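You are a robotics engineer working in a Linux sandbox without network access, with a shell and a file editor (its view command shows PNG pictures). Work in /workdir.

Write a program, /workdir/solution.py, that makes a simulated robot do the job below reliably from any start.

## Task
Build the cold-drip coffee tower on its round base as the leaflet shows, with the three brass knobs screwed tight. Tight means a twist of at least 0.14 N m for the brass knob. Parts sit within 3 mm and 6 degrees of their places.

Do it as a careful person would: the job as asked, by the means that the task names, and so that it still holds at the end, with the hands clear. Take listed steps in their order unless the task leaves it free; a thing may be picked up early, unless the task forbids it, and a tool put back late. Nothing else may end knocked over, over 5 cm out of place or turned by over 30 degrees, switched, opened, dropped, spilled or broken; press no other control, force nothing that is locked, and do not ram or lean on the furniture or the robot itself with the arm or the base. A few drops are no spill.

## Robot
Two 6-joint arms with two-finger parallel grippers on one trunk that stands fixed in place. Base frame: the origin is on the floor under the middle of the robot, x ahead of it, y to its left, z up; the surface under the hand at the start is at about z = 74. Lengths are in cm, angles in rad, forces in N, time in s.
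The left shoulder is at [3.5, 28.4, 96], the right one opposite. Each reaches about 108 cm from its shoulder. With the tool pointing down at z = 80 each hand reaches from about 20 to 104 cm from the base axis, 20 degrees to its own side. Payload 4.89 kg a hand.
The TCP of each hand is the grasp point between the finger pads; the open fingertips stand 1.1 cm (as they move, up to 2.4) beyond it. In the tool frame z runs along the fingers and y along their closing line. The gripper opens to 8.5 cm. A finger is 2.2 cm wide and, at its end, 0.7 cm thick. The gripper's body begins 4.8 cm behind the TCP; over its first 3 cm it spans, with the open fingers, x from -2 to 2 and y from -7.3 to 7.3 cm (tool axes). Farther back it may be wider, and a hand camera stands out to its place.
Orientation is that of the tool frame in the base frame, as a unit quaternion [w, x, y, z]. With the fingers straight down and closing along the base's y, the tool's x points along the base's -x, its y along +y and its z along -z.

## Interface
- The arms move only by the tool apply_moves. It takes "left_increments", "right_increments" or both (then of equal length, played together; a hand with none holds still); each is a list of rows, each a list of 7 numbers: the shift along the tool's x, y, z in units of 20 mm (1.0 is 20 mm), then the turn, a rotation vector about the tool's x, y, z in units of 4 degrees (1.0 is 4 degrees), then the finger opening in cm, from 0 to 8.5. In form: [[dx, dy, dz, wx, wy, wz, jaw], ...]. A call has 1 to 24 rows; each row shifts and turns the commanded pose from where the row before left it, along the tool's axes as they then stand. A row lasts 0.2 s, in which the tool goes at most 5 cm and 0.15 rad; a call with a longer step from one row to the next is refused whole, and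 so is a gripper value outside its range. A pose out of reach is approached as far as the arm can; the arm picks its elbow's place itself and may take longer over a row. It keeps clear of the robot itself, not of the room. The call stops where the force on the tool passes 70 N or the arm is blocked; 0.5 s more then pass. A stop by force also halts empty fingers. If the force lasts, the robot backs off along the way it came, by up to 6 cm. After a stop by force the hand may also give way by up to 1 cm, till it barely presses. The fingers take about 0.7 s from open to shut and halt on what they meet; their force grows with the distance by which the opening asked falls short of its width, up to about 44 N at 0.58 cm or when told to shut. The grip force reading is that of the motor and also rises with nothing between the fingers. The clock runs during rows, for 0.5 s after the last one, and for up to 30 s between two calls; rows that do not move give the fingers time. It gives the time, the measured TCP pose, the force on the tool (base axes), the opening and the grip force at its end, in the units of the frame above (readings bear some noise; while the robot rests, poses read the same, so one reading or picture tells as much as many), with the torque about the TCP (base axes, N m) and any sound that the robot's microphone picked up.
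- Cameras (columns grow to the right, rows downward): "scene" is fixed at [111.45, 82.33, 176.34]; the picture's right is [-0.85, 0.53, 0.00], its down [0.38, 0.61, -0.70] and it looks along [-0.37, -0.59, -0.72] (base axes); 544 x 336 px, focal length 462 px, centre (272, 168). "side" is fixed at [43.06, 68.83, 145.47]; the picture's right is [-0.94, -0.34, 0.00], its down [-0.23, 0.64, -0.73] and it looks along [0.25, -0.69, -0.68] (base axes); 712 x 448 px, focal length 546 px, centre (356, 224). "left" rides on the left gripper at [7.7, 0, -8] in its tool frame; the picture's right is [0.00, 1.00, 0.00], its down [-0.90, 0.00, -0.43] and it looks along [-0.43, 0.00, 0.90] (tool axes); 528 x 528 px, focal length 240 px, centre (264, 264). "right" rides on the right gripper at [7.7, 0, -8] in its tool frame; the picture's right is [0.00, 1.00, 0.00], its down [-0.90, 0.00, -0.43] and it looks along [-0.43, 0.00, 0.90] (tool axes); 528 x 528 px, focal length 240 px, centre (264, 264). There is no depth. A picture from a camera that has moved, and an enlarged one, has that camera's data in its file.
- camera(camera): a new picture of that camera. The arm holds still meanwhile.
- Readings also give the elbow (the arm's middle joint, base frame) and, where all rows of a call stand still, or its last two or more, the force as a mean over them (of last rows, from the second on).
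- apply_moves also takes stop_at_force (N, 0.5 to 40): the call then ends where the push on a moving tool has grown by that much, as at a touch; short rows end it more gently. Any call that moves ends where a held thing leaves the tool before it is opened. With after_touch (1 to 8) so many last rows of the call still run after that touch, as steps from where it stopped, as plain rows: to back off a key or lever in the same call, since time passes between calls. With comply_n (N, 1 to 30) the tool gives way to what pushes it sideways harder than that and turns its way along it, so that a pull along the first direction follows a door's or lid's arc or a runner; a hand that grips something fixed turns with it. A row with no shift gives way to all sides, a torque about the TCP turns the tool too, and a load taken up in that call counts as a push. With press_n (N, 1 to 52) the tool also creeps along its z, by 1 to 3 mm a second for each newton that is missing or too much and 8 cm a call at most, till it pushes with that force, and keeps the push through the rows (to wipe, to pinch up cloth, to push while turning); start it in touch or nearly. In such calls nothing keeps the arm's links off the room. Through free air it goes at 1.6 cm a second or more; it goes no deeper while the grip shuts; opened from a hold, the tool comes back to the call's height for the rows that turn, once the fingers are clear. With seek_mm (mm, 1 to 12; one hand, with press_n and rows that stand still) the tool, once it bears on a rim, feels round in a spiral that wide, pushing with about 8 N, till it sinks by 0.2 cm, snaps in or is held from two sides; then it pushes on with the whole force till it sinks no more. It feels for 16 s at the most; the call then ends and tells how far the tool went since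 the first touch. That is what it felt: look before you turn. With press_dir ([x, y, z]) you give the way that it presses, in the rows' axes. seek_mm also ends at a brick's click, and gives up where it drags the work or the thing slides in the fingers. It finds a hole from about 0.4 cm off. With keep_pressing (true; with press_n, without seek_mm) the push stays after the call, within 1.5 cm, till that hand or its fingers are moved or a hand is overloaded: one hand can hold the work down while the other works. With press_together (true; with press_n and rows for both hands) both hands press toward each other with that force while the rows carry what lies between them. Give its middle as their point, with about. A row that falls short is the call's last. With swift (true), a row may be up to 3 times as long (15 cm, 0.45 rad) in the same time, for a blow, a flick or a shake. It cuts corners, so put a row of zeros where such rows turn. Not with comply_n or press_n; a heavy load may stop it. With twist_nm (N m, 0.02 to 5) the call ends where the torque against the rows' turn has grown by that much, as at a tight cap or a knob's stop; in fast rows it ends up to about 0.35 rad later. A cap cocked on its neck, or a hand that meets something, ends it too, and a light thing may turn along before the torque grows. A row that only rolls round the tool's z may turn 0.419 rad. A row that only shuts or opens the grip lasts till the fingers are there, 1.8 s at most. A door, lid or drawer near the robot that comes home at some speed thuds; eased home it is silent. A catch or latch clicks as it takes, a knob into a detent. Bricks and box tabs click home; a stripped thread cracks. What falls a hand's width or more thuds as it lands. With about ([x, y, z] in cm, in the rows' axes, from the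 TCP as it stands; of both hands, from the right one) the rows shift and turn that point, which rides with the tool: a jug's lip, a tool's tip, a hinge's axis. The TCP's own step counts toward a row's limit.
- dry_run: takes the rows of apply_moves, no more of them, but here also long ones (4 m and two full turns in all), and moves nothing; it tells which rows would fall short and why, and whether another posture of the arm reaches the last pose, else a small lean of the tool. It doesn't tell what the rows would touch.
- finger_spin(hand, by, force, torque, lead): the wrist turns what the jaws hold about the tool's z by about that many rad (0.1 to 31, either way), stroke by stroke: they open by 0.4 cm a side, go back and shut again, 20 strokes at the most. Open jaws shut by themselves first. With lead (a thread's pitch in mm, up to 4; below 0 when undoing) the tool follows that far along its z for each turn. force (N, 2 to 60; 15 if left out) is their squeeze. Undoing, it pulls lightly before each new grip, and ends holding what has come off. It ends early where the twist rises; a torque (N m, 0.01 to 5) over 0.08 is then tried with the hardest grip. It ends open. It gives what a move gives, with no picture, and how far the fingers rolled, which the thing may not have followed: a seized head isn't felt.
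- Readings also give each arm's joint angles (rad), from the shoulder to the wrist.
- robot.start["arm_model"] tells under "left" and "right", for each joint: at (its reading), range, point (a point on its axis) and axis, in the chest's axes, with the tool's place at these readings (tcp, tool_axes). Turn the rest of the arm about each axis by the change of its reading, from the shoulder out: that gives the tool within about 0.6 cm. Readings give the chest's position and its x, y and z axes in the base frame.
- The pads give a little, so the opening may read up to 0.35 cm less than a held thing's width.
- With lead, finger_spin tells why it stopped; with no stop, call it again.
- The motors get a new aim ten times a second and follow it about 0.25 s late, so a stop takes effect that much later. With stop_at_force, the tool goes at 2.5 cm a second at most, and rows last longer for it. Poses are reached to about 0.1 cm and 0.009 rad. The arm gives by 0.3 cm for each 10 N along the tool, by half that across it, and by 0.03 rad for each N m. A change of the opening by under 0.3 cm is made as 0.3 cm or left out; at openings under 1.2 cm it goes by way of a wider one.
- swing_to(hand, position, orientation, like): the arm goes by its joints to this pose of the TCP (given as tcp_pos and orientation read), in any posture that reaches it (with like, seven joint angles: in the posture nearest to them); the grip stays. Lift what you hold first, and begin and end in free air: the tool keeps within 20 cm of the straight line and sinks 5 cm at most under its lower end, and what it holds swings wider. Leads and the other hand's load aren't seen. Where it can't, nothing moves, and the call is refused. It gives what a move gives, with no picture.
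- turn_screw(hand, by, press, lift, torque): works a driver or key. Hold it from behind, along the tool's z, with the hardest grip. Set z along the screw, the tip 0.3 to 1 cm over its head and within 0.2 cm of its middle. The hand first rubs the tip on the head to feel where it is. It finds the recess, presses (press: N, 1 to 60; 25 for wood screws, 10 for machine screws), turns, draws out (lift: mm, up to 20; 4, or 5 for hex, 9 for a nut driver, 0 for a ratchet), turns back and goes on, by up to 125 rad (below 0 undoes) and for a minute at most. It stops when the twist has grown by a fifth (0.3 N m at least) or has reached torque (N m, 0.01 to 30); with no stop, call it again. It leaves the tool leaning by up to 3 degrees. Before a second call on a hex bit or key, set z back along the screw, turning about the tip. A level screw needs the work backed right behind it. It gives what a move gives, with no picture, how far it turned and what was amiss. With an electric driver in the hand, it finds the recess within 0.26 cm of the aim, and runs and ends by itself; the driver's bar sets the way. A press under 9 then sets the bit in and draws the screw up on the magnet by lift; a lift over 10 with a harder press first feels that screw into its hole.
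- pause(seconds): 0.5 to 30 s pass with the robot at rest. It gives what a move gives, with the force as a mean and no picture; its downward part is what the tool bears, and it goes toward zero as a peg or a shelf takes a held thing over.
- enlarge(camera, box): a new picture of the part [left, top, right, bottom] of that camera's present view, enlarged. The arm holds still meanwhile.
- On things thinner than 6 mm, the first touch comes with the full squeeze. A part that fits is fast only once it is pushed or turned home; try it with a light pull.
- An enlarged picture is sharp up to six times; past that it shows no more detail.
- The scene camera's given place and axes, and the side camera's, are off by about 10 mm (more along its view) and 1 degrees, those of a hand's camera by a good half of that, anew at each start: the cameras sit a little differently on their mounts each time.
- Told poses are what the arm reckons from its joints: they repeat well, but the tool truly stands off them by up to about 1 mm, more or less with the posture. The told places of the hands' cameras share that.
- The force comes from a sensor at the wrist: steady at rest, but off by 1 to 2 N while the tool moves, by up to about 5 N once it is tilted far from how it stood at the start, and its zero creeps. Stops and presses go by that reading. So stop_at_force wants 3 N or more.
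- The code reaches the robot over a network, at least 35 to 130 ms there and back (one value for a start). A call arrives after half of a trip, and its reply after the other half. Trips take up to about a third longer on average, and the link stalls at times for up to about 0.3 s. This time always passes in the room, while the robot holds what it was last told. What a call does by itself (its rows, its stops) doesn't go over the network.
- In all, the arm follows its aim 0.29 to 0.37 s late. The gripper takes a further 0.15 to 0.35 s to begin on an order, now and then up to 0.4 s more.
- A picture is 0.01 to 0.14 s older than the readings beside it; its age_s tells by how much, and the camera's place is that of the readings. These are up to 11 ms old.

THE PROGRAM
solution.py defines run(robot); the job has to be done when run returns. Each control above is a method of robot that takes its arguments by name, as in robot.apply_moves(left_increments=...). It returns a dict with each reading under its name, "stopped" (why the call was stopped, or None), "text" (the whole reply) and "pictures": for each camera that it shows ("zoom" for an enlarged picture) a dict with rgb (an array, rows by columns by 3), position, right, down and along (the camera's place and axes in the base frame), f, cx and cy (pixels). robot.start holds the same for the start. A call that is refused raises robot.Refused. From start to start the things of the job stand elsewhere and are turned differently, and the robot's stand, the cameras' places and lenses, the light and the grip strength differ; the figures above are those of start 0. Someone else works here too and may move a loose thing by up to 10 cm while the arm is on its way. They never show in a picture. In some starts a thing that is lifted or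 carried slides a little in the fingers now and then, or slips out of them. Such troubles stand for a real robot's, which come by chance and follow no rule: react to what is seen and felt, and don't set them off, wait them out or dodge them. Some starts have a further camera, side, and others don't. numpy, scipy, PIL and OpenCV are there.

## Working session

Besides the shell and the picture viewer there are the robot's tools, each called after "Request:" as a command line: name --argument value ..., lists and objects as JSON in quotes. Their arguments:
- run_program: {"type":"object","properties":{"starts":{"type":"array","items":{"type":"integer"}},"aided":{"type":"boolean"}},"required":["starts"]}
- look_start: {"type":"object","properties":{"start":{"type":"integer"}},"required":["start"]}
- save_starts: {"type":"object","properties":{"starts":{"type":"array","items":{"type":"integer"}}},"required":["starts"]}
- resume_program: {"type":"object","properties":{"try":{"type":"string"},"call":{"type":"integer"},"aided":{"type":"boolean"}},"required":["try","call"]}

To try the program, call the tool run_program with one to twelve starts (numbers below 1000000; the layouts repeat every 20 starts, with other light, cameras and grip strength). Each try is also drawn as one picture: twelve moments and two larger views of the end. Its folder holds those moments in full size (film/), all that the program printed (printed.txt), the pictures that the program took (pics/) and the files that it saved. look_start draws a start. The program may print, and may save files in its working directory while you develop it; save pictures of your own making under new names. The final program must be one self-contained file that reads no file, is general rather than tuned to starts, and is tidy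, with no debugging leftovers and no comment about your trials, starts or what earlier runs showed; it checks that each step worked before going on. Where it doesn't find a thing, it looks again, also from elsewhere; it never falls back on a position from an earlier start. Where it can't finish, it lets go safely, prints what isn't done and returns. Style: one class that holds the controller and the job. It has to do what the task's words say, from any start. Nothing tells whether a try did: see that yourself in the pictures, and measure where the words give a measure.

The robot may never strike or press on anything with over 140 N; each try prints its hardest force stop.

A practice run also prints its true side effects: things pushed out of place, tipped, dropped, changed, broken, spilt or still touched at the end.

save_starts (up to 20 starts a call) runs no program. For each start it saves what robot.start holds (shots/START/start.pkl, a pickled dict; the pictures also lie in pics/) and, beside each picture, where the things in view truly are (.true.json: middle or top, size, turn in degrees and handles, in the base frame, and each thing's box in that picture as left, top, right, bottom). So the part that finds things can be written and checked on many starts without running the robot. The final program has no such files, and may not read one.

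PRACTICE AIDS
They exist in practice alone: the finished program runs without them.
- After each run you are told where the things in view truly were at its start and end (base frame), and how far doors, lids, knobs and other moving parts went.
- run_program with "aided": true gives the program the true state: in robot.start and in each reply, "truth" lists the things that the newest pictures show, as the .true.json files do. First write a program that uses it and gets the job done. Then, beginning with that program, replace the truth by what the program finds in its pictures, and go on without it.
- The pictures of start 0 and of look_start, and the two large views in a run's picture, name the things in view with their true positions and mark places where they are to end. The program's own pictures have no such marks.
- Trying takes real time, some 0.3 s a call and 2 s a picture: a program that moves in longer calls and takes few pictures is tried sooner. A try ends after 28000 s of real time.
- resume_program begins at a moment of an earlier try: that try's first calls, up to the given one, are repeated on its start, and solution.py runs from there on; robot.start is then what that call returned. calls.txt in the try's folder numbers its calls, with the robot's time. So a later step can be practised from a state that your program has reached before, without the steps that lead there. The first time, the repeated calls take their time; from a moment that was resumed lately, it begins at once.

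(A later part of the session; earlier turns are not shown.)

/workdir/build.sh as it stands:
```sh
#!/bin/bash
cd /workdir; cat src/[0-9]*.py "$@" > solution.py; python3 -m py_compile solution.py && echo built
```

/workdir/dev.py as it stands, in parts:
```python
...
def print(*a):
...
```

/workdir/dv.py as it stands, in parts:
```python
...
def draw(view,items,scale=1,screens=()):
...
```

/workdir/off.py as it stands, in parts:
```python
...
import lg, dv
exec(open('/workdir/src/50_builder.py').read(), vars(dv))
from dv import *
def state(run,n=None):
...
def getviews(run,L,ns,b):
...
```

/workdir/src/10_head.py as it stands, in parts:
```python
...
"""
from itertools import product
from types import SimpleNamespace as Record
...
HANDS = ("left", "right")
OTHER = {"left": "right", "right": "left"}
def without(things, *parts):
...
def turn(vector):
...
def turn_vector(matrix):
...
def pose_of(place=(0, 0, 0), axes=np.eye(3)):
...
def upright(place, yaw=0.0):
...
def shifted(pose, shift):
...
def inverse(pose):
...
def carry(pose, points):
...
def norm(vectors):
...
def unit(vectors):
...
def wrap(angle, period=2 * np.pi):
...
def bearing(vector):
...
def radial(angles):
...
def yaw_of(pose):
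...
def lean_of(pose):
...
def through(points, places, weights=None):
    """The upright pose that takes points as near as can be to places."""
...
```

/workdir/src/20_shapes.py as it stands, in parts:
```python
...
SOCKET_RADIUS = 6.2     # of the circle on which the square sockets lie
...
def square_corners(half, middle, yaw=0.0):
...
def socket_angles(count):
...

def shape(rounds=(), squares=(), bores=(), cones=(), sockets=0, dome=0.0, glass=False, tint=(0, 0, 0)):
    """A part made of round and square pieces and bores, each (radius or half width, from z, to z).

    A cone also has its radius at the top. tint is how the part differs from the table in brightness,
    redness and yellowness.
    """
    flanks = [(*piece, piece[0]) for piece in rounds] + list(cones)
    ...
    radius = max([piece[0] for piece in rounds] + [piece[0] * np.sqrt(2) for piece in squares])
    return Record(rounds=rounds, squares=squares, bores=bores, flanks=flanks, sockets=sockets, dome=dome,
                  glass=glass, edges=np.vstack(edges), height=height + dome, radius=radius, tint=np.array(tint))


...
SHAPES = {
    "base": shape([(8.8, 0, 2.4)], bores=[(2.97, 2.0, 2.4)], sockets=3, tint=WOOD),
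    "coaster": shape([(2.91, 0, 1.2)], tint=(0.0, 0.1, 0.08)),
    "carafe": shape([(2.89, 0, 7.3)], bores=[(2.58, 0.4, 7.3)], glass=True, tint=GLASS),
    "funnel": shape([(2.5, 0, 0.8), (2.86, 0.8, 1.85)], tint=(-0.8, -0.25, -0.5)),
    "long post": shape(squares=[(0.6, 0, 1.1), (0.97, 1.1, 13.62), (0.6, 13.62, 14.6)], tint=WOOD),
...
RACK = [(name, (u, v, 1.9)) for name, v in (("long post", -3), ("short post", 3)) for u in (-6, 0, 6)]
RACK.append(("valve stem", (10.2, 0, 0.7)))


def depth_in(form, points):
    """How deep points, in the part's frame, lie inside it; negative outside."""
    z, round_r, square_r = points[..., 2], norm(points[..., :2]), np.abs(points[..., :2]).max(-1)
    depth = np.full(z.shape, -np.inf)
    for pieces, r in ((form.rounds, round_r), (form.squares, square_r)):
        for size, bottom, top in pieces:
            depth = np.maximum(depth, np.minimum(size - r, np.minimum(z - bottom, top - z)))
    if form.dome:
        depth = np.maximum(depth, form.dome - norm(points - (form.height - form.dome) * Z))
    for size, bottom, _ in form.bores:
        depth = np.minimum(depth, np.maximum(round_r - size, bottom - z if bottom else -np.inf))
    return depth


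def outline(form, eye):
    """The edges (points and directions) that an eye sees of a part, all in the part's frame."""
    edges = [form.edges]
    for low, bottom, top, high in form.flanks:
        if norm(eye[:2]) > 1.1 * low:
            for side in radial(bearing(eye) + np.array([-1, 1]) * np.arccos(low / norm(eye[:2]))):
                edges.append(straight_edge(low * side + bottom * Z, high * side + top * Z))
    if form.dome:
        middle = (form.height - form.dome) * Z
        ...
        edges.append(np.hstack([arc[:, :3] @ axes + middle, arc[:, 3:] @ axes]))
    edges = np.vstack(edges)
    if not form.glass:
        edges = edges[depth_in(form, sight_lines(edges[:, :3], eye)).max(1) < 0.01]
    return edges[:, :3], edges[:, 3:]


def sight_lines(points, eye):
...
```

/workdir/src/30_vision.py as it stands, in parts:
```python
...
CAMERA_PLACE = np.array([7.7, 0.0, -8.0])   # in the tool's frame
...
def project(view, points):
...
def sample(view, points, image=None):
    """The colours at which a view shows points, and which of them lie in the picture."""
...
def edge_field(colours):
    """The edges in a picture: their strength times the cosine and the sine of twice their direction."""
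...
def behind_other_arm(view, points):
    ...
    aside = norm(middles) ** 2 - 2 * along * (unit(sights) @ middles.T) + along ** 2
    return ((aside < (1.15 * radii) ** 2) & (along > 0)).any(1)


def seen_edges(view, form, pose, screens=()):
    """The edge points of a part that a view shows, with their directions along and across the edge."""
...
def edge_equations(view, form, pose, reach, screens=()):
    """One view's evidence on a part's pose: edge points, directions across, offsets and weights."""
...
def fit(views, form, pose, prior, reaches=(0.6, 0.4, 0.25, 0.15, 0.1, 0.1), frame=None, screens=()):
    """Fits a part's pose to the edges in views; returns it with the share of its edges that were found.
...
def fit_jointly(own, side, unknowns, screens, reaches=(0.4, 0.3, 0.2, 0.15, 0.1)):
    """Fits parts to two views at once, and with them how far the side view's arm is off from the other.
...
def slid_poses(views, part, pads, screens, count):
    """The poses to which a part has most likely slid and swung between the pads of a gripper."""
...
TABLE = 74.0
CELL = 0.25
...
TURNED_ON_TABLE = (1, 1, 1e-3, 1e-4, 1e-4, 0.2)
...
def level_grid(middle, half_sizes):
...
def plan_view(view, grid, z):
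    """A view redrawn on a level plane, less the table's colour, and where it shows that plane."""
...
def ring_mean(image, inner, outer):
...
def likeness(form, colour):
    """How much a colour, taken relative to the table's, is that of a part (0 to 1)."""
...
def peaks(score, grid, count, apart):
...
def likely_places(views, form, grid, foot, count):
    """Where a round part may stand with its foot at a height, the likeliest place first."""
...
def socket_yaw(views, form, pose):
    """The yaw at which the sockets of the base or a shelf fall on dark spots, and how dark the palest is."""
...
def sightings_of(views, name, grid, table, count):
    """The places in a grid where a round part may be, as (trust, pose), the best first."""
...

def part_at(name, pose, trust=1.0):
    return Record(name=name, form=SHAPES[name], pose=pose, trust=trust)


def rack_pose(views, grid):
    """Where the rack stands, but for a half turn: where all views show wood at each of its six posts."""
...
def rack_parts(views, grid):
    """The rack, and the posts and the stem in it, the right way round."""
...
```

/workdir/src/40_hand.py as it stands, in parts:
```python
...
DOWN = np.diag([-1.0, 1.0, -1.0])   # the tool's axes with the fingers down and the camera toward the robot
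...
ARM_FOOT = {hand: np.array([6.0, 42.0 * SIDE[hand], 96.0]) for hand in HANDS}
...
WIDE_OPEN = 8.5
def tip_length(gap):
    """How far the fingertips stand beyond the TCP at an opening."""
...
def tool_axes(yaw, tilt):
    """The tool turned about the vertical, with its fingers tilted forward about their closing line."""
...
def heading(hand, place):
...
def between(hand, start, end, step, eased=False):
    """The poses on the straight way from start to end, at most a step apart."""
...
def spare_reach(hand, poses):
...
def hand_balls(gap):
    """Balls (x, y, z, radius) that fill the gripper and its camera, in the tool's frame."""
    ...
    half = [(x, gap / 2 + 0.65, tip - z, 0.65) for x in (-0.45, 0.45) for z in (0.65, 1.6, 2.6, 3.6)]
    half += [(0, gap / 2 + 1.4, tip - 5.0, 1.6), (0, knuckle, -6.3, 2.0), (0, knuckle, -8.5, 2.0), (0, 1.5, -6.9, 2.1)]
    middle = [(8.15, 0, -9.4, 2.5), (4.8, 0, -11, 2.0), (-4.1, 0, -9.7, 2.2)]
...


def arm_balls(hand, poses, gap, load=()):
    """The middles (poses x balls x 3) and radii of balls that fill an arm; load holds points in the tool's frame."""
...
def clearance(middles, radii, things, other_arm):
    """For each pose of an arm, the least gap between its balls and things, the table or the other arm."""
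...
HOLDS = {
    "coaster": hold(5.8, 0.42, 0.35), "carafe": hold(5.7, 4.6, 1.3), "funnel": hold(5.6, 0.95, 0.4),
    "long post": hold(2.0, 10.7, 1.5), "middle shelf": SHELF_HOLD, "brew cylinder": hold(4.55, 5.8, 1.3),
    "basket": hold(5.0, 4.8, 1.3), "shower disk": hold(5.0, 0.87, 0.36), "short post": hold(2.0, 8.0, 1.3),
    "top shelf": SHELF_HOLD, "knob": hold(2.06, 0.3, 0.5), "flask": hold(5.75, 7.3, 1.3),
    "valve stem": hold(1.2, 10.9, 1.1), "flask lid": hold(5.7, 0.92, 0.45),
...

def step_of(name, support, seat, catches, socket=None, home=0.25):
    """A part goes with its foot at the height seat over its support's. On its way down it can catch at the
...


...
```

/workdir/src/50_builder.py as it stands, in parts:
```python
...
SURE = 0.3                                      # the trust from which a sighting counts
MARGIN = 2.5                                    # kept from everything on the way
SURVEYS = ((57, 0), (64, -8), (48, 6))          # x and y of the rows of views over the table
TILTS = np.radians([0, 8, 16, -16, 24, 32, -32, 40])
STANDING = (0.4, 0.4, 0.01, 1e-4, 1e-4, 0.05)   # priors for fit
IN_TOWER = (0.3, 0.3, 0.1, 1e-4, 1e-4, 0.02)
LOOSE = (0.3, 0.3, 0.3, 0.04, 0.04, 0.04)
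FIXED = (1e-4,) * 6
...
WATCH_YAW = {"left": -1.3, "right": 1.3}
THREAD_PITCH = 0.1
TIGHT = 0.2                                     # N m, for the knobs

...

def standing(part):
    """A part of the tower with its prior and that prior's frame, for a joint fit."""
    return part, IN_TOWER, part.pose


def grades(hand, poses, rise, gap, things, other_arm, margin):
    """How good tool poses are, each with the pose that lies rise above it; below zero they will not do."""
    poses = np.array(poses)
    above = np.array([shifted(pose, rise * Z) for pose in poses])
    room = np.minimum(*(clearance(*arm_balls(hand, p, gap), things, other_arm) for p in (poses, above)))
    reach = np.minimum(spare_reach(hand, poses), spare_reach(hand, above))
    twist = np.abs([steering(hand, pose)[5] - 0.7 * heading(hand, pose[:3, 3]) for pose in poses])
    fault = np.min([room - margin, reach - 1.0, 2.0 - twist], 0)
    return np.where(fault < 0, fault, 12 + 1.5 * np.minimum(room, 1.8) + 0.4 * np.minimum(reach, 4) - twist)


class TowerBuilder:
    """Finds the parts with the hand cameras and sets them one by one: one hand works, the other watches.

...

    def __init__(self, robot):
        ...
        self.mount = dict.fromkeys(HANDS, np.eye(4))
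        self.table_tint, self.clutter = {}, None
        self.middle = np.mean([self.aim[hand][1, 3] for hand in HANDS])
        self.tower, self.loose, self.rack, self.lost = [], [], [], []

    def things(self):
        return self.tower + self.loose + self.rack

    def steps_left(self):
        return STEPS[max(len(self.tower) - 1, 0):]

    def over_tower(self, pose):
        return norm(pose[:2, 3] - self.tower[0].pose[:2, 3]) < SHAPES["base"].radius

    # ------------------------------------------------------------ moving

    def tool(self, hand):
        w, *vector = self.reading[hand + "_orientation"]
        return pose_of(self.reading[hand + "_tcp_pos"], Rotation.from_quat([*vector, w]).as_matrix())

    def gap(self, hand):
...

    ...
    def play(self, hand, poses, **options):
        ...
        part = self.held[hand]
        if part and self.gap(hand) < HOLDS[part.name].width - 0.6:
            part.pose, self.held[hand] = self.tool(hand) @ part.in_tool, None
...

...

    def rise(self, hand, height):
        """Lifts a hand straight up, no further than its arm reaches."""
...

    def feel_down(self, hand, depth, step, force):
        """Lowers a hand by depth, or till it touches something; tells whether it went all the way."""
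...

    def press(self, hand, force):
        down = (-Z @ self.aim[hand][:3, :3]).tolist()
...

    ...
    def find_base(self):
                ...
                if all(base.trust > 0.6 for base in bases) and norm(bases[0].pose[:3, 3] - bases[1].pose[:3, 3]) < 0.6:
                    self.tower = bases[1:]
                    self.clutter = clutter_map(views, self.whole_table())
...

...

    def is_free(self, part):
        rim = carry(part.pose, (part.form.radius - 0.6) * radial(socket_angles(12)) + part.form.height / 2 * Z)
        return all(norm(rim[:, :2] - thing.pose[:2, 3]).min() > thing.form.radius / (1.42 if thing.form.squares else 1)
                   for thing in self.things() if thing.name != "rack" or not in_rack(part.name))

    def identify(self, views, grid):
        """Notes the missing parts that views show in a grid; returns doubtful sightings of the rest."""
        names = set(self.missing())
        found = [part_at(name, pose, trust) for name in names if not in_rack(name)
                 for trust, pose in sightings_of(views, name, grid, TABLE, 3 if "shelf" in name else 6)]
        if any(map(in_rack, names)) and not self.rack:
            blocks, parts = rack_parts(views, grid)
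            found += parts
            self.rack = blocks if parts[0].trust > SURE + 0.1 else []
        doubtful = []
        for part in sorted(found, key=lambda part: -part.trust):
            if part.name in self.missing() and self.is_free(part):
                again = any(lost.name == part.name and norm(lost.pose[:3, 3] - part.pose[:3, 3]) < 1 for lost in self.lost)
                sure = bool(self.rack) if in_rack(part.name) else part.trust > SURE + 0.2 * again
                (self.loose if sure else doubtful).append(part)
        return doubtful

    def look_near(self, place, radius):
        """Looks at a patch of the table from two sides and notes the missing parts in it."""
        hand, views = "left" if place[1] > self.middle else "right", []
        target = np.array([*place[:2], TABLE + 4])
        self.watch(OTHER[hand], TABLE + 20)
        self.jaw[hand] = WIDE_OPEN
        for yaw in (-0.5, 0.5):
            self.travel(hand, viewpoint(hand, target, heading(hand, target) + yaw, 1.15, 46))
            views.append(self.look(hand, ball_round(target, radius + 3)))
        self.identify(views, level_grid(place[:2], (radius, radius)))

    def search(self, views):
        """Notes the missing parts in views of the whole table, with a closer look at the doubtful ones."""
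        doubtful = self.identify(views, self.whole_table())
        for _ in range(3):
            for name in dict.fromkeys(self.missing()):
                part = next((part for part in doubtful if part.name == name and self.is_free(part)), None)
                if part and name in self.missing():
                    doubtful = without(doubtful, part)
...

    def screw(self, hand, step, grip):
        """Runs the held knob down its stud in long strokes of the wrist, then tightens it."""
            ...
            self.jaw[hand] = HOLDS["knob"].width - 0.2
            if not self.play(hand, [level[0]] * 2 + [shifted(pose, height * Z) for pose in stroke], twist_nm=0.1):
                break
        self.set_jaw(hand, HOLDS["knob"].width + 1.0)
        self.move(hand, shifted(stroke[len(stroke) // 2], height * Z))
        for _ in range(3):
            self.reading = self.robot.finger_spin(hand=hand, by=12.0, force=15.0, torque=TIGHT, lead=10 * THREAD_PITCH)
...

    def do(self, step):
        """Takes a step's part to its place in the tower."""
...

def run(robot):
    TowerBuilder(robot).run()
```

```bash
cd /workdir && cp -r src src_ctx4
python3 - <<'E'
import re
p='src/20_shapes.py'; s=open(p).read()
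s=s.replace('''def shape(rounds=(), squares=(), bores=(), cones=(), sockets=0, dome=0.0, glass=False, tint=(0, 0, 0)):
    """A part made of round and square pieces and bores, each (radius or half width, from z, to z).

    A cone also has its radius at the top. tint is how the part differs from the table in brightness,
    redness and yellowness.
    """''','''def shape(rounds=(), squares=(), bores=(), cones=(), sockets=0, dome=0.0, glass=False, tint=(0, 0, 0)):
    """A part made of round and square pieces and bores, each (radius or half width, from z, to z).

    A cone also has its radius at the top. tint is how the part differs from the table in brightness,
    redness and yellowness. The result has the part's edges, and points all over it as its body.
    """''')
s=s.replace('''    return Record(rounds=rounds, squares=squares, bores=bores, flanks=flanks, sockets=sockets, dome=dome,
                  glass=glass, edges=np.vstack(edges), height=height + dome, radius=radius, tint=np.array(tint))
''','''    edges = np.vstack(edges)
    rings = [r * radial(socket_angles(12)) + z * Z for r, bottom, top in rounds for z in np.arange(bottom, top, 1.5)]
    body = np.vstack([edges[::4, :3], *rings, np.linspace(0, height + dome, 12)[:, None] * Z])
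    return Record(rounds=rounds, squares=squares, bores=bores, flanks=flanks, sockets=sockets, dome=dome,
                  glass=glass, edges=edges, body=body, height=height + dome, radius=radius, tint=np.array(tint))
''')
s=s.replace('''RACK.append(("valve stem", (10.2, 0, 0.7)))
''','''RACK.append(("valve stem", (10.2, 0, 0.7)))
EITHER_WAY_UP = ("coaster", "long post", "middle shelf", "top shelf")


def part_at(name, pose, trust=1.0):
    return Record(name=name, form=SHAPES[name], pose=pose, trust=trust)


def middle_of(part):
    return carry(part.pose, part.form.height / 2 * Z)


def body_of(part):
    return carry(part.pose, part.form.body)


def spread_of(part):
    """How far a part extends from its middle, seen from above."""
    return norm((body_of(part) - middle_of(part))[:, :2]).max()


def resting(form, axes, place):
    """The pose in which a part with these axes has its middle over a place and its lowest point level with it."""
    return pose_of(place - np.append(form.height / 2 * axes[:2, 2], (form.body @ axes[2]).min()), axes)
''')
open(p,'w').write(s)
p='src/30_vision.py'; s=open(p).read()
s=s.replace('''def part_at(name, pose, trust=1.0):
    return Record(name=name, form=SHAPES[name], pose=pose, trust=trust)


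''','')
s=s.replace("(aside < (1.15 * radii) ** 2)","(aside < (1.1 * radii + 0.25) ** 2)")
open(p,'w').write(s)
E
cat > src/35_strays.py <<'E'


# ---------------------------------------------------------------- finding what has fallen

FREE = (0.6, 0.6, 0.6, 0.15, 0.15, 0.15)        # a prior for fit


def on_plan(view, points, grid, z):
    """The columns and rows at which points show in a plan view."""
    eye = view.pose[:3, 3]
    hits = eye + (points - eye) * ((eye[2] - z) / np.maximum(eye[2] - points[..., 2], 1.0))[..., None]
    return ((hits - grid[0, 0])[..., 1::-1] / CELL).astype(np.float32)


def fill_outline(image, cells, value):
    return cv2.fillConvexPoly(image, cv2.convexHull(np.round(cells).astype(np.int32)), value)


def leads(views, form, grid, things, count):
    """Places on the table, away from known things, that have a part's colour or its round outline."""
    z, total, seen = TABLE + min(form.radius, form.height / 2), 0.0, 0.0
    for view in views:
        colours, inside = plan_view(view, grid, z)
        for thing in things:
            if thing.form.tint.any():
                fill_outline(inside, on_plan(view, body_of(thing), grid, z), 0.0)
        inside = cv2.erode(inside, np.ones((5, 5), np.uint8))
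        total, seen = total + inside * likeness(form, colours), seen + inside
    tinted = peaks(ring_mean(total / (seen + 0.5), 0, np.clip(form.height / 2, form.radius, 4.0)), grid, count, 5.0)
    round_ = [place for place in (likely_places(views, form, grid, TABLE, 20) if form.height < 3 else ())
              if all(norm((place - middle_of(thing))[:2]) > min(spread_of(thing), 3) for thing in things)]
    places = []
    for place in (place for pair in zip_longest(tinted, round_) for place in pair if place is not None):
        if all(norm(place - other) > 3 for other in places):
            places.append(place)
    return [place + TABLE * Z for place in places[:count]]


def attitudes(name):
    """Axes in which a part may lie, so close together that one of them is near enough for a fit."""
    form = SHAPES[name]
    step = min(1.4 / max(form.height, form.radius), 0.3)
    quarter = int(np.pi / 2 / step) + 1
    leans = np.linspace(0, np.pi, 2 * quarter + 1)[:quarter + 1 if name in EITHER_WAY_UP else None]
    return [turn(Z * yaw) @ turn(Y * lean) for lean in leans
            for yaw in socket_angles(int(2 * np.pi * np.sin(lean) / step) + (5 if form.squares else 1))]


def match_map(view, planes, form, pose, grid, z):
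    """How well a part's outline and colour suit a plan view, with the part's middle on each of its cells."""
    points, along = outline(form, carry(inverse(pose), view.pose[:3, 3]))
    cells = on_plan(view, carry(pose, points), grid, z)
    angles = 2 * bearing((on_plan(view, carry(pose, points + 0.1 * along), grid, z) - cells).T)
    cells -= on_plan(view, carry(pose, form.height / 2 * Z), grid, z)
    size = int(np.abs(cells).max()) + 2
    kernels = np.zeros((3, 2 * size + 1, 2 * size + 1), np.float32)
    for kernel, wave in zip(kernels, (np.cos(angles), np.sin(angles))):
        np.add.at(kernel, tuple(np.round(cells + size).astype(int).T[::-1]), -wave / len(points))
    kernels[2] /= fill_outline(kernels[2], cells + size, 1.0).sum()
    cosine, sine, colour = (cv2.filter2D(plane, -1, kernel, borderType=cv2.BORDER_CONSTANT)
                            for plane, kernel in zip(planes, kernels))
    return np.maximum(cosine + sine, 0) * (0.4 + colour)


def likely_poses(views, name, place):
    """Poses in which a part may lie near a place or a little above it, the likeliest first."""
    form, z, found, plans = SHAPES[name], place[2] + 1.5, [], []
    span = 4.0 + form.radius / 3
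    middles, grid = (level_grid(place[:2], (span + rim,) * 2) for rim in (0, max(form.height / 2, form.radius) + 3))
    for view in views:
        colours, inside = plan_view(view, grid, z)
        edges = cv2.GaussianBlur(edge_field(colours) * inside[..., None], (0, 0), 0.6)
        plans.append([*cv2.split(edges), (likeness(form, colours) * inside).astype(np.float32)])
    for axes in attitudes(name):
        pose = resting(form, axes, place)
        middle = carry(pose, form.height / 2 * Z)
        spots = np.vstack([middles + (middle[2] + lift) * Z for lift in np.arange(0, 3.6, 0.5)])
        score = sum(cv2.remap(match_map(view, planes, form, pose, grid, z), on_plan(view, spots, grid, z), None,
                              cv2.INTER_LINEAR) for view, planes in zip(views, plans))
        found.append((score.max(), shifted(pose, spots.reshape(-1, 3)[score.argmax()] - middle)))
    return [pose for _, pose in sorted(found, key=lambda match: -match[0])]


def overlaps(part, things):
    """Whether a part would be inside the table or one of things."""
    body = body_of(part)
    return body[:, 2].min() < TABLE - 0.5 or any(
        depth_in(thing.form, carry(inverse(thing.pose), body)).max() > min(0.5, 0.5 * thing.form.radius)
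        or part.form.glass and thing.form.glass and norm(middle_of(part) - middle_of(thing)) < 4 for thing in things)


def stray_near(views, name, place, things):
    """The best fit of a part, in any pose, near a place."""
    form, tried, best = SHAPES[name], [], part_at(name, pose_of(place), 0.0)
    for pose in likely_poses(views, name, place)[:300]:
        ends = carry(pose, [-Z, (form.height + 1) * Z])
        if len(tried) == 8 or any(norm(ends - other).max() < 1.3 for other in tried):
            continue
        if not overlaps(part_at(name, pose), things):
            tried.append(ends)
            pose = fit(views, form, pose, FREE, (0.6, 0.45, 0.3), screens=things)[0]
            if form.sockets:
                pose = pose @ upright(0 * Z, socket_yaw(views, form, pose)[0])
            part = part_at(name, *fit(views, form, pose, FREE, (0.3, 0.2, 0.15, 0.1), screens=things))
            if part.trust > best.trust and not overlaps(part, things):
                best = part
    return best
E
sed -i 's/^from itertools import product$/from itertools import product, zip_longest/' src/10_head.py
cat > s1.py <<'E'
from off import *
import sys
for run,ns,sv,name in (('018_start295',(328,330),(333,335,337,339,341,343),'short post'),('018_start296',(278,280),(283,285,287,289,291,293),'shower disk'),('018_start297',(253,255),(258,260,262,264,266,268),'basket')):
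    b,L=state(run); b.loose=[p for p in b.loose if p.name!=name or name=='short post']
    V=getviews(run,L,ns,b); S=getviews(run,L,sv,b)
    print(name,'survey leads',np.array(leads(S,SHAPES[name],b.whole_table(),b.things(),4))[:,:2].round().tolist())
    for pl in leads(V,SHAPES[name],level_grid(b.lost[-1].pose[:2,3],(18,18)),b.things(),3):
        t=time.time(); p=stray_near(V,name,pl,b.things())
        print(pl,'q%.2f'%p.trust,middle_of(p),p.pose[:3,2],'low %.2f'%body_of(p)[:,2].min(),'%.1fs'%(time.time()-t))
E
python3 s1.py
```

```text
short post survey leads [[91.0, -68.0], [66.0, -9.0], [50.0, -39.0], [68.0, -13.0]]
[ 65.57 -10.07  74.  ] q0.69 [64.87 -6.74 74.99] [-0.66  0.75  0.03] low 73.85 16.0s
[ 69.57 -13.07  74.  ] q0.35 [65.89 -8.65 77.18] [ 0.66 -0.65 -0.39] low 74.38 17.2s
[62.57 -6.07 74.  ] q0.66 [64.88 -6.74 74.91] [-0.66  0.75  0.01] low 73.86 18.1s
shower disk survey leads [[98.0, 16.0], [62.0, -38.0], [99.0, 41.0], [91.0, 44.0]]
[ 61.66 -37.95  74.  ] q0.73 [ 61.74 -38.01  74.7 ] [ 0.08  0.01 -1.  ] low 73.72 2.0s
[ 52.91 -36.2   74.  ] q0.43 [ 55.96 -31.48  76.18] [-0.99 -0.15 -0.06] low 73.68 2.0s
[ 53.16 -31.2   74.  ] q0.39 [ 55.32 -35.    80.02] [-0.93 -0.36  0.  ] low 77.52 1.9s
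basket survey leads [[60.0, -35.0], [40.0, -37.0], [40.0, -55.0], [40.0, -50.0]]
[ 61.08 -34.64  74.  ] q0.59 [ 59.67 -34.9   76.25] [0.98 0.18 0.13] low 73.96 4.3s
[ 37.58 -38.39  74.  ] q0.31 [ 39.87 -36.12  76.18] [ 0.98 -0.03  0.19] low 73.73 4.0s
[ 37.58 -33.39  74.  ] q0.31 [ 39.87 -36.12  76.18] [ 0.98 -0.03  0.19] low 73.73 3.9s
```

```bash
cd /workdir && cat > s2.py <<'E'
from off import *
ims=[]
for run,ns,pl,name in (('018_start295',(328,330),(65,-8),'short post'),('018_start296',(278,280),(62,-38),'shower disk'),('018_start297',(253,255),(60,-35),'basket')):
    b,L=state(run); b.loose=[p for p in b.loose if p.name!=name or name=='short post']
    V=getviews(run,L,ns,b)
    p=stray_near(V,name,np.array([*pl,TABLE]),b.things())
    for v in V:
        a=draw(v,[(p.form,p.pose)],3); c=(project(v,middle_of(p))*3).astype(int); a=np.pad(a,((300,300),(300,300),(0,0)))
        ims.append(a[c[1]+30:c[1]+570,c[0]+30:c[0]+570][::-1,::-1])
grid(ims,3)
E
python3 s2.py
```

```text
(no output)
```

View /workdir/v/a.png

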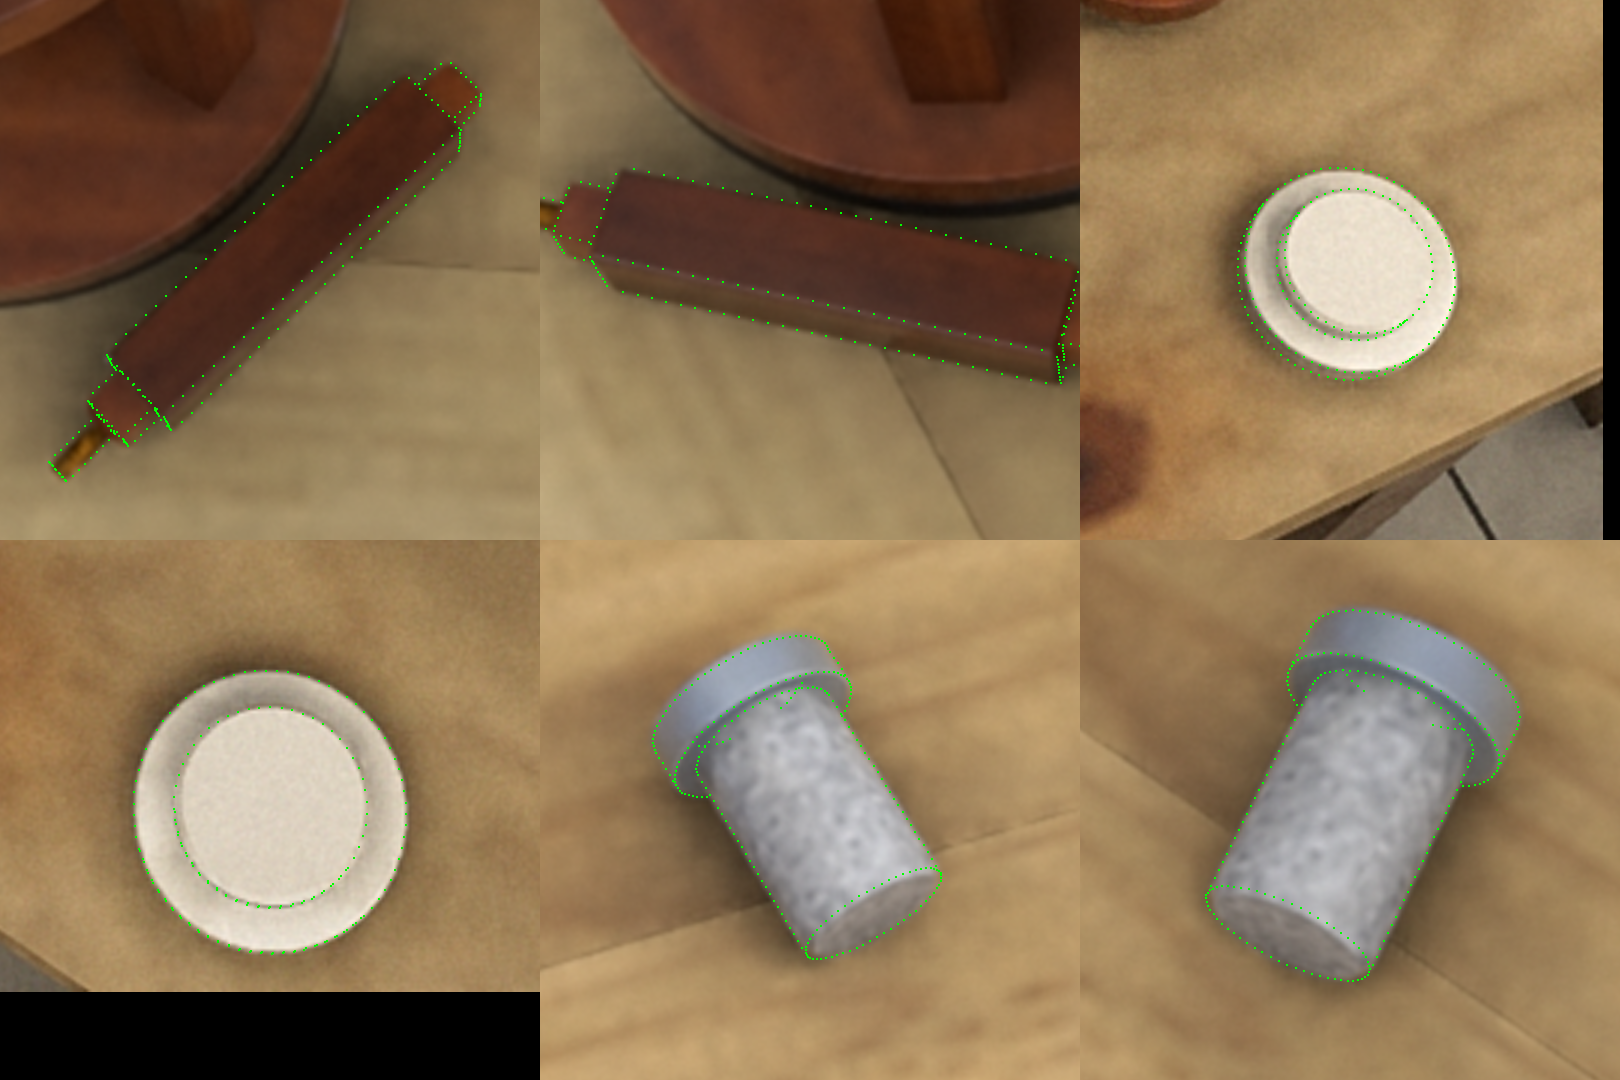

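```bash
cd /workdir && python3 - <<'E'
p='src/35_strays.py'; s=open(p).read()
a=s.index('def leads('); b=s.index('def attitudes(')
s=s[:a]+'''def leads(views, form, grid, clutter, things, count):
    """Places on the table, away from known things and clutter, that have a part's colour or its round outline."""
    z, total, seen = TABLE + min(form.radius, form.height / 2), 0.0, 0.0
    for view in views:
        colours, inside = plan_view(view, grid, z)
        for thing in things:
            if thing.form.tint.any():
                fill_outline(inside, on_plan(view, body_of(thing), grid, z), 0.0)
        inside = cv2.erode(inside, np.ones((5, 5), np.uint8))
        total, seen = total + inside * likeness(form, colours), seen + inside
    tinted = ring_mean((1 - 0.8 * clutter) * total / (seen + 0.5), 0, max(form.height / 3, form.radius))
    rounded = [place for place in (likely_places(views, form, grid, TABLE, 20) if form.height < 3 else ())
               if all(norm((place - middle_of(thing))[:2]) > min(spread_of(thing), 3) for thing in things)]
    places = []
    for place in chain(*zip_longest(peaks(tinted, grid, count, max(form.height / 2, form.radius) + 2), rounded)):
        if place is not None and all(norm(place - other) > 3 for other in places):
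            places.append(place)
    return [place + TABLE * Z for place in places[:count]]


'''+s[b:]
s=s.replace("span = 4.0 + form.radius / 3","span = 4.0 + max(form.height, form.radius) / 8")
a=s.index('def stray_near(')
s=s[:a]+'''def tint_share(views, part):
    """How much a part, in any pose, shows its own colour (0 to 1)."""
    points = middle_of(part) + 0.7 * (body_of(part) - middle_of(part))
    return np.mean([likeness(part.form, np.median(sample(view, points[None])[0][0], 0) - view.table) for view in views])


def settled(views, part, things):
    """A part that is near the table made to lie on it, squarely if the views agree."""
    axes, place = part.pose[:3, :3], np.append(middle_of(part)[:2], TABLE)
    if body_of(part)[:, 2].min() > TABLE + 0.4:
        return part
    up = max((*axes.T, *-axes.T), key=lambda axis: axis[2])
    askew, square = (part_at(part.name, *fit(views, part.form, resting(part.form, lie, place), TURNED_ON_TABLE,
                                             (0.3, 0.2, 0.15, 0.1), screens=things))
                     for lie in (axes, turn(np.arccos(min(up[2], 1)) * unit(np.cross(up, Z))) @ axes))
    return square if square.trust > 0.93 * askew.trust else askew


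def stray_near(views, name, place, things):
    """The best fit of a part, in any pose, near a place."""
    form, tried, best = SHAPES[name], [], part_at(name, pose_of(place), 0.0)
    for pose in likely_poses(views, name, place)[:300]:
        ends = carry(pose, [-2 * Z, (form.height + 2) * Z])
        if len(tried) == 10 or any(norm(ends - other).max() < 1.5 for other in tried):
            continue
        if not overlaps(part_at(name, pose), things):
            tried.append(ends)
            pose = fit(views, form, pose, FREE, (0.6, 0.45, 0.3), screens=things)[0]
            if form.sockets:
                pose = pose @ upright(0 * Z, socket_yaw(views, form, pose)[0])
            part = part_at(name, *fit(views, form, pose, FREE, (0.3, 0.2, 0.15, 0.1), screens=things))
            part = settled(views, part, things)
            part.trust *= np.sqrt(0.4 + 0.6 * tint_share(views, part))
            if part.trust > best.trust and not overlaps(part, things):
                best = part
    return best
'''
open(p,'w').write(s)

p='src/10_head.py'; s=open(p).read()
s=s.replace("from itertools import product, zip_longest","from functools import cache\nfrom itertools import chain, islice, product, zip_longest")
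open(p,'w').write(s)

p='src/40_hand.py'; s=open(p).read()
s=s.replace('''    half += [(0, gap / 2 + 1.4''','''    half += [(x, gap / 2 + 0.35, tip - 0.3, 0.3) for x in (-0.8, 0.8)]
    half += [(0, gap / 2 + 1.4''')
a=s.index('def step_of(')
s=s[:a]+'''def step_of(name, support, seat, catches, socket=None, home=0.25, guide=None):
    """A part goes with its foot at the height seat over its support's. On its way down it can catch at the
    heights catches over that seat, first on its guide if it has one; below the height home it is in."""
    return Record(name=name, support=support, seat=seat, catches=catches, socket=socket, home=home, guide=guide)


STEPS = [Record(number=number, **vars(step)) for number, step in enumerate([
    step_of("base", None, 0.0, []),
    step_of("coaster", "base", 2.0, [0.4]),
    step_of("carafe", "base", 3.2, [0.1]),
    step_of("funnel", "carafe", 6.5, [0.8]),
    *(step_of("long post", "base", 1.3, [1.1], angle) for angle in socket_angles(3)),
    step_of("middle shelf", "long post", 13.6, [1.1]),
    step_of("brew cylinder", "middle shelf", -2.17, [3.55]),
    step_of("basket", "brew cylinder", 3.0, [5.5]),
    step_of("shower disk", "basket", 5.97, [0.75]),
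    *(step_of("short post", "middle shelf", 0.3, [1.1], angle + np.pi / 3) for angle in socket_angles(3)),
    step_of("top shelf", "short post", 10.6, [2.5, 1.0]),
    *(step_of("knob", "top shelf", 1.4, [1.05], angle, home=0.85) for angle in socket_angles(3)),
    step_of("flask", "top shelf", -0.75, [2.15]),
    step_of("valve stem", "flask", 0.4, [9.6, 3.5]),
    step_of("flask lid", "flask", 9.2, [4.4, 0.8], guide="valve stem"),
])]


def last_step_for(name):
    return [step for step in STEPS if step.name == name][-1]


def carry_height(step):
    """How far over its seat a part is brought in from the side."""
    return step.catches[0] + 2.0


def in_rack(name):
    return any(name == kind for kind, _ in RACK)


def named(things, *names):
    return [thing for thing in things if thing.name in names]


def symmetry(form):
    """How many ways round a part fits its place; 0 for any way."""
    return form.sockets or 4 * bool(form.squares)


def ways_round(form, pose):
    return [pose @ upright(0 * Z, angle) for angle in socket_angles(symmetry(form) or 18)]


def seat_on(tower, step):
    """The pose in which a step's part is to end; tower holds the parts that are in place, by step number."""
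    supports = [tower[number].pose for number in sorted(tower) if tower[number].name == step.support]
    if len(supports) > 1:
        return through(SOCKET_RADIUS * radial(socket_angles(3)), [carry(pose, step.seat * Z) for pose in supports])
    if step.socket is None:
        return supports[0] @ pose_of(step.seat * Z)
    return supports[0] @ upright(step.seat * Z + SOCKET_RADIUS * radial(step.socket), step.socket)


def built_up(tower, step):
    """A tower as it will stand when a step's turn comes."""
    tower = dict(tower)
    for earlier in STEPS[1:step.number]:
        tower.setdefault(earlier.number, part_at(earlier.name, seat_on(tower, earlier)))
    return tower


# ---------------------------------------------------------------- grips

TILTS = np.radians([0, 8, 16, -16, 24, 32, -32, 40])


def grip_pose(name, middle, tilt, depth):
    """The tool's pose in a part's frame when the fingertips reach a depth past a point of it."""
    return pose_of(middle, tool_axes(0, tilt)) @ pose_of((depth - tip_length(HOLDS[name].width)) * Z)


def grip_set(name, grips, costs, slack):
    """Grips repeated all round a part, what each costs, and the opening with which the fingers come to it."""
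    spins = np.array([upright(0 * Z, spin) for spin in socket_angles(4 if SHAPES[name].squares else 18)])
    return Record(grips=(spins[:, None] @ np.array(grips)).reshape(-1, 4, 4), costs=np.tile(costs, len(spins)),
                  opening=min(HOLDS[name].width + slack, WIDE_OPEN))


@cache
def top_grips(name):
    """The usual grips on the top of a part, one set for each tilt."""
    grip, sets = HOLDS[name], []
    for tilt in TILTS:
        z = grip.floor + grip.depth * np.cos(tilt) + 1.1 * np.sin(abs(tilt))
        grips = [grip_pose(name, side * Y + z * Z, tilt, grip.depth) for side in sorted({grip.side, -grip.side})]
        sets.append(grip_set(name, grips, [10 * abs(tilt)] * len(grips), 1.6 if grip.side else 2.2))
    return sets


@cache
def slant_grips(name):
    """Grips from any side and anywhere along a part, for one that has fallen; one set for each tilt."""
    form, width, sets = SHAPES[name], HOLDS[name].width, []
    bands = [piece[1:] for piece in (*form.rounds, *form.squares) if abs(2 * piece[0] - width) < 0.2]
    tip, balls = tip_length(width), hand_balls(width)
    for (low, high), tilt in product(bands, np.radians(np.arange(-150, 151, 7.5))):
        beyond, grips, costs = 0.7 if high - low < 3 else -1.0, [], []
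        for z, depth in product(np.linspace(low - beyond, high + beyond, 7), np.arange(-0.5, 1.4, 0.2)):
            grip = grip_pose(name, z * Z, tilt, depth)
            band, body = (carry(inverse(grip), p) for p in (np.arange(low, high, 0.1)[:, None] * Z, form.body))
            covered = np.clip(np.minimum(1.1 - np.abs(band[:, 0]), tip - band[:, 2]), 0, 0.5).sum() / 5
            in_palm = (np.abs(body[:, 0]) < 2.4) & (body[:, 2] < tip - 5.2)
            if covered > 0.2 and not in_palm.any() and max(depth_in(form, carry(grip, balls[:, :3])) + balls[:, 3]) < 0.25:
                grips.append(grip)
                costs.append(7 + 1.5 / min(covered, 1.5) + 0.1 * abs(z - (low + 3 * high) / 4))
        sets += [grip_set(name, grips, costs, 1.2)] if grips else []
    return sets


def hover_height(part):
    """How far over its grip the hand is clear of a part."""
    return np.ptp(body_of(part)[:, 2]) - HOLDS[part.name].floor * (lean_of(part.pose) < 0.3) + 2.0


def drawn_back(poses, distance):
    """Tool poses moved as straight up as the fingers can slide along what is between them."""
    poses = np.array(poses)
    poses[..., :3, 3] += distance * unit(Z - poses[..., :3, 1] * poses[..., 2:3, 1])
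    return poses


def grades(hand, poses, rise, gaps, things, other_arm, margin):
    """How good tool poses are, reached from rise above them; minus infinity where they will not do.

    gaps holds the fingers' openings, shut and open. The first of things is the base: far from it, where walls
    and the leaflet may stand, the hand may hardly lean outward.
    """
    lean, roll = np.arccos(np.clip(-poses[:, 2, 2], -1, 1)), np.abs(poses[:, 2, 1])
    ahead = bearing((poses[:, :3, 3] - ARM_FOOT[hand]).T)
    yaw = np.arctan2(-poses[:, 1, 0] - poses[:, 0, 1], poses[:, 1, 1] - poses[:, 0, 0])
    twist = np.abs(wrap(yaw - ahead) + 0.3 * ahead)
    balls, handle = hand_balls(gaps[0]), -27 * poses[:, :3, 2]
    heights = poses[:, 2, :3] @ balls[:, :3].T + poses[:, 2, 3:] - balls[:, 3] - TABLE
    x, y, z = (poses[:, :3, 3] + handle - things[0].pose[:3, 3]).T
    outward = (x > 18) & (handle[:, 0] > 8) & (z < 32) | (np.abs(y) > 45) & (handle[:, 1] * np.sign(y) > 8)
    fine = (lean < 1.15) & (roll < 0.6) & (twist < 2.0) & (heights.min(1) > 0.12) & ~outward
    grade = 12 - twist - 2 * roll - 4 * np.maximum(lean - 0.7, 0) - np.maximum(2.5 - heights[:, balls[:, 3] > 1.7], 0).max(1)
    if fine.any():
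        ends = (poses[fine], drawn_back(poses[fine], rise))
        room = np.minimum(*(clearance(*arm_balls(hand, end, gaps[1]), things, other_arm) for end in ends))
        reach = np.minimum(*(spare_reach(hand, end) for end in ends))
        grade[fine] += 1.5 * np.minimum(room, 1.8) + 0.4 * np.minimum(reach, 4)
        fine[fine] = (room >= margin) & (reach >= 1.0)
    return np.where(fine, grade, -np.inf)
'''
open(p,'w').write(s)

p='src/50_builder.py'; s=open(p).read()
def cut(s,a,b,new):
    i=s.index(a); j=s.index(b,i) if b else len(s); return s[:i]+new+s[j:]
s=s.replace('TILTS = np.radians([0, 8, 16, -16, 24, 32, -32, 40])\n','')
s=s.replace('MARGIN = 2.5 ','CERTAIN = 0.45                                  # the trust from which a search ends\nMARGIN = 2.5 ')
s=s.replace('IN_TOWER = (','LEANING = (0.4, 0.4, 0.1, 0.02, 0.02, 0.05)\nIN_TOWER = (')
s=s.replace('TIGHT = 0.2 ','ATTEMPTS = 10                                   # at each step\nTIGHT = 0.2 ')
s=cut(s,'def standing(part)','class TowerBuilder','''def standing(part):
    """A part of the tower with its prior and that prior's frame, for a joint fit."""
    return part, LOOSE if part.name == "valve stem" else IN_TOWER, part.pose


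def has_fallen(part):
    return lean_of(part.pose) > 0.3 and not part.form.sockets


def lying_poses(form, spots, lean, yaws):
    """Poses in which a part lies on one of spots, with its top leaning toward one of yaws."""
    return [pose for spot, yaw in product(spots, yaws)
            for pose in ways_round(form, resting(form, turn(Z * yaw) @ turn(Y * lean), spot))]


''')
s=cut(s,'        self.table_tint, self.clutter','    # ------------------------------------------------------------ moving','''        self.table_tint, self.clutter = {}, None
        self.middle = np.mean([self.aim[hand][1, 3] for hand in HANDS])
        self.tower = {}                         # the parts that are in place, by step number
        self.loose, self.rack, self.failed_grips = [], [], []
        self.wary = False                       # whether the arms go slowly and stop at a touch

    def built(self, *others):
        return [*self.tower.values(), *others]

    def things(self):
        return self.built(*self.loose, *self.rack)

    def steps_left(self):
        return [step for step in STEPS[1:] if step.number not in self.tower]

    def over_tower(self, place):
        return norm((place - self.tower[0].pose[:3, 3])[:2]) < SHAPES["base"].radius

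''')
s=cut(s,'        if part and self.gap(hand) <','    def rise(','''        if part and (self.gap(hand) < HOLDS[part.name].width - 0.6 or "left the tool" in self.reading["text"]):
            self.held[hand] = None
            raise RuntimeError(f"the {part.name} slipped out of the fingers")
        return not self.reading["stopped"]

    def move(self, hand, *goals):
        """Moves a hand through free air on straight legs."""
        poses = [self.aim[hand]]
        for goal in goals:
            poses += between(hand, poses[-1], goal, 4.5, eased=True)[1:]
        if not self.play(hand, poses, **({"stop_at_force": 15.0} if self.wary else {})):
            self.wary = True
            raise RuntimeError(f"the {hand} arm was stopped on its way")
        miss = inverse(self.tool(hand)) @ self.aim[hand]
        if norm(miss[:3, 3]) > 0.15 or norm(turn_vector(miss)) > 0.012:
            self.aim[hand] = self.tool(hand)

''')
s=cut(s,'    def feel_down(','    def press(','''    def feel(self, hand, goal, step, force):
        """Takes a hand to a pose, or till it touches something; tells whether it went all the way."""
        return self.play(hand, between(hand, self.aim[hand], goal, step), stop_at_force=force)

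    def feel_down(self, hand, depth, step, force):
        return self.feel(hand, shifted(self.aim[hand], -depth * Z), step, force)

''')
s=s.replace("self.tower = bases[1:]","self.tower = {0: bases[1]}")
s=cut(s,'    def is_free(','    def screw(','''    def is_free(self, part):
        rim = carry(part.pose, (part.form.radius - 0.6) * radial(socket_angles(12)) + part.form.height / 2 * Z)
        return all(norm(rim[:, :2] - thing.pose[:2, 3]).min() > thing.form.radius / (1.42 if thing.form.squares else 1)
                   for thing in self.things() if thing.name != "rack" or not in_rack(part.name))

    def identify(self, views):
        """Notes the missing parts that views of the table show as they were laid out: upright, or in the rack."""
        names, grid = set(self.missing()), self.whole_table()
        found = [part_at(name, pose, trust) for name in names if not in_rack(name)
                 for trust, pose in sightings_of(views, name, grid, TABLE, 3 if "shelf" in name else 6) if trust > SURE]
        if not self.rack:
            blocks, parts = rack_parts(views, grid)
            if parts[0].trust > SURE + 0.1:
                self.rack, found = blocks, found + parts
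        for part in sorted(found, key=lambda part: -part.trust):
            if part.name in self.missing() and self.is_free(part):
                self.loose.append(part)
                self.clutter[norm((grid - middle_of(part))[..., :2]) < spread_of(part) + 1] = bool(part.form.sockets)

    def views_of(self, place, radius):
        """Views of a place from three sides, with as little as can be in their way."""
        hand, target, views = "left" if place[1] > self.middle else "right", place + 2 * Z, []
        self.watch(OTHER[hand], TABLE + 20)
        self.jaw[hand] = WIDE_OPEN
        probes = target + 0.4 * radius * radial(socket_angles(8))

        def merit(pose):
            room = clearance(*arm_balls(hand, pose, WIDE_OPEN), self.things(), self.balls(OTHER[hand]))[0]
            lines = sight_lines(probes, carry(pose, CAMERA_PLACE))
            hidden = np.max([depth_in(thing.form, carry(inverse(thing.pose), lines)) for thing in self.things()], (0, 2))
            return min(room, MARGIN) - np.mean(hidden > 0)

        for side in (-1.1, 0.0, 1.1):
            poses = [viewpoint(hand, target, heading(hand, target) + side + aside, elevation, distance)
                     for distance, elevation, aside in product((38, 46, 54), (1.0, 1.25), (0.0, -0.35, 0.35))]
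            self.travel(hand, max(poses, key=merit))
            views.append(self.look(hand, ball_round(target, radius)))
        return views

    def look_near(self, name, place, offsets=(0 * Z,)):
        """The best sighting of a part, in any pose, near a place or near offsets from it."""
        views = self.views_of(place, 6 + max(SHAPES[name].height / 2, SHAPES[name].radius, *map(norm, offsets)))
        return max((stray_near(views, name, place + offset, self.things()) for offset in offsets),
                   key=lambda part: part.trust)

    def sightings(self, name, views):
        """Sightings of a part, one look after another: where views of the table suggest, then on the shelves."""
        for place in leads(views, SHAPES[name], self.whole_table(), self.clutter, self.things(), 3):
            yield self.look_near(name, place)
        for shelf in [thing for thing in (*self.built()[::-1], *self.loose) if thing.form.sockets]:
            yield self.look_near(name, carry(shelf.pose, shelf.form.height * Z), square_corners(4.0, 0 * Z))

    def search(self, views):
        """Notes the missing parts wherever and however they lie, starting from views of the table."""
        for name in self.missing():
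            best = part_at(name, None, 0.0)
            for part in self.sightings(name, views):
                best = max(best, part, key=lambda sighting: sighting.trust)
                if best.trust > CERTAIN:
                    break
            if best.trust > SURE:
                self.loose.append(best)

    def uncover(self):
        """Moves a propped-up shelf aside, if a low part is missing that may be under it; tells whether it did."""
        shelves = [part for part in self.loose if part.form.sockets and part.pose[2, 3] > TABLE + 0.4]
        low = any(SHAPES[name].height < 2.5 and not SHAPES[name].sockets for name in self.missing())
        return low and any(self.relocate(shelf) for shelf in shelves)

    def find_parts(self, views, find):
        """Looks till all parts of the steps to come are found: from several places, and under the shelves."""
        for attempt, station in enumerate((*SURVEYS, SURVEYS[0])):
            if self.missing() and (attempt < len(SURVEYS) or self.uncover()):
                find(views or self.survey(*station))
                views = None
                if attempt == 1:
                    self.uncover()

    def refit(self, hand, part):
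        """Takes a close look at a loose part; tells whether it is still there."""
        level = abs(body_of(part)[:, 2].min() - TABLE) < 0.1 or part.form.squares and not has_fallen(part)
        prior = STANDING if level and not part.form.sockets else LEANING
        pose, part.trust = fit([self.look_at(hand, [part], 1.5)], part.form, part.pose, prior,
                               screens=without(self.things(), part))
        if part.trust > SURE:
            part.pose = pose
        return part.trust > SURE

    def find_tower(self):
        """Makes sure of where the base stands; if it has moved, finds it again with all that is on it."""
        base, views = self.tower[0], []
        for hand in (hand for hand in HANDS if not self.held[hand]):
            self.watch(hand, TABLE + 12)
            views.append(self.look(hand, ball_round(base.pose[:3, 3], 18)))
            pose, trust = fit(views[-1:], base.form, base.pose, STANDING, screens=without(self.things(), base))
            if trust > 0.55 and norm((pose - base.pose)[:3, 3]) < 0.5:
                return
        for trust, pose in sightings_of(views, "base", level_grid(base.pose[:2, 3], (12, 12)), TABLE, 2)[:1]:
            moves = [upright([*pose[:2, 3], TABLE], yaw) @ inverse(base.pose) for yaw in socket_angles(180)]
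            move = max(moves, key=lambda move: sum(edge_equations(view, part.form, move @ part.pose, 0.2)[3].sum()
                                                   for part in self.built() if symmetry(part.form) for view in views))
            for part in self.built() if trust > SURE else ():
                part.pose = move @ part.pose

    def sight(self, hand, part, step):
        """Views of a part and its supports from both hands, made to agree on the supports."""
        supports = named(self.built(), step.support, step.guide)
        views = [self.look_at(h, [part, *supports], 1.2) for h in (hand, OTHER[hand])]
        fit_jointly(*views, [standing(support) for support in supports], self.built(part))
        if np.mean([support.trust for support in supports]) < SURE:
            raise RuntimeError(f"the {step.support} is not where it stood")
        return views, supports

    def measure(self, hand, step, widely):
        """Finds how the held part sits in the fingers, and where its supports stand."""
        part, tool, tower = self.held[hand], self.tool(hand), self.built()
        part.pose = tool @ part.in_tool
        views, supports = self.sight(hand, part, step)
        pads = tool @ pose_of((tip_length(self.gap(hand)) - HOLDS[part.name].depth) * Z)
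        prior = (0.3, 0.06, 0.3, 0.02, 0.03, 0.03) if part.form.sockets else (0.3, 0.06, 0.3, 0.005, 0.03, 0.005)
        if widely:
            clear = [view for view in views if len(seen_edges(view, part.form, part.pose, tower)[0]) > 15]
            poses = [fit(clear, part.form, pose, prior, (0.25, 0.15, 0.1), pads, tower)[0]
                     for pose in (part.pose, *slid_poses(clear, part, pads, tower, 3))]
            merits = [np.prod([fit([view], part.form, pose, FIXED, (0.1,), pads, tower)[1] for view in clear])
                      for pose in poses]
            part.pose = poses[np.argmax(merits) if max(merits) > 1.1 * merits[0] else 0]
        fit_jointly(*views, [(part, prior, pads), *map(standing, supports)], [*tower, part], (0.2, 0.15, 0.1, 0.1))
        part.in_tool = inverse(tool) @ part.pose
        if part.trust < SURE:
            raise RuntimeError(f"the {part.name} has slid too far in the fingers")

    def check(self, hand, part, step, tolerance):
        """Looks at a part that stands in the tower, and notes it as built in, as loose, or as missing."""
        views, supports = self.sight(hand, part, step)
        fit_jointly(*views, [(part, LOOSE, pose_of(middle_of(part))), *map(standing, supports)], self.built(part))
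        error = inverse(seat_on(self.tower, step)) @ part.pose
        if part.trust > SURE and norm(error[:3, 3]) < tolerance and lean_of(error) < 0.07:
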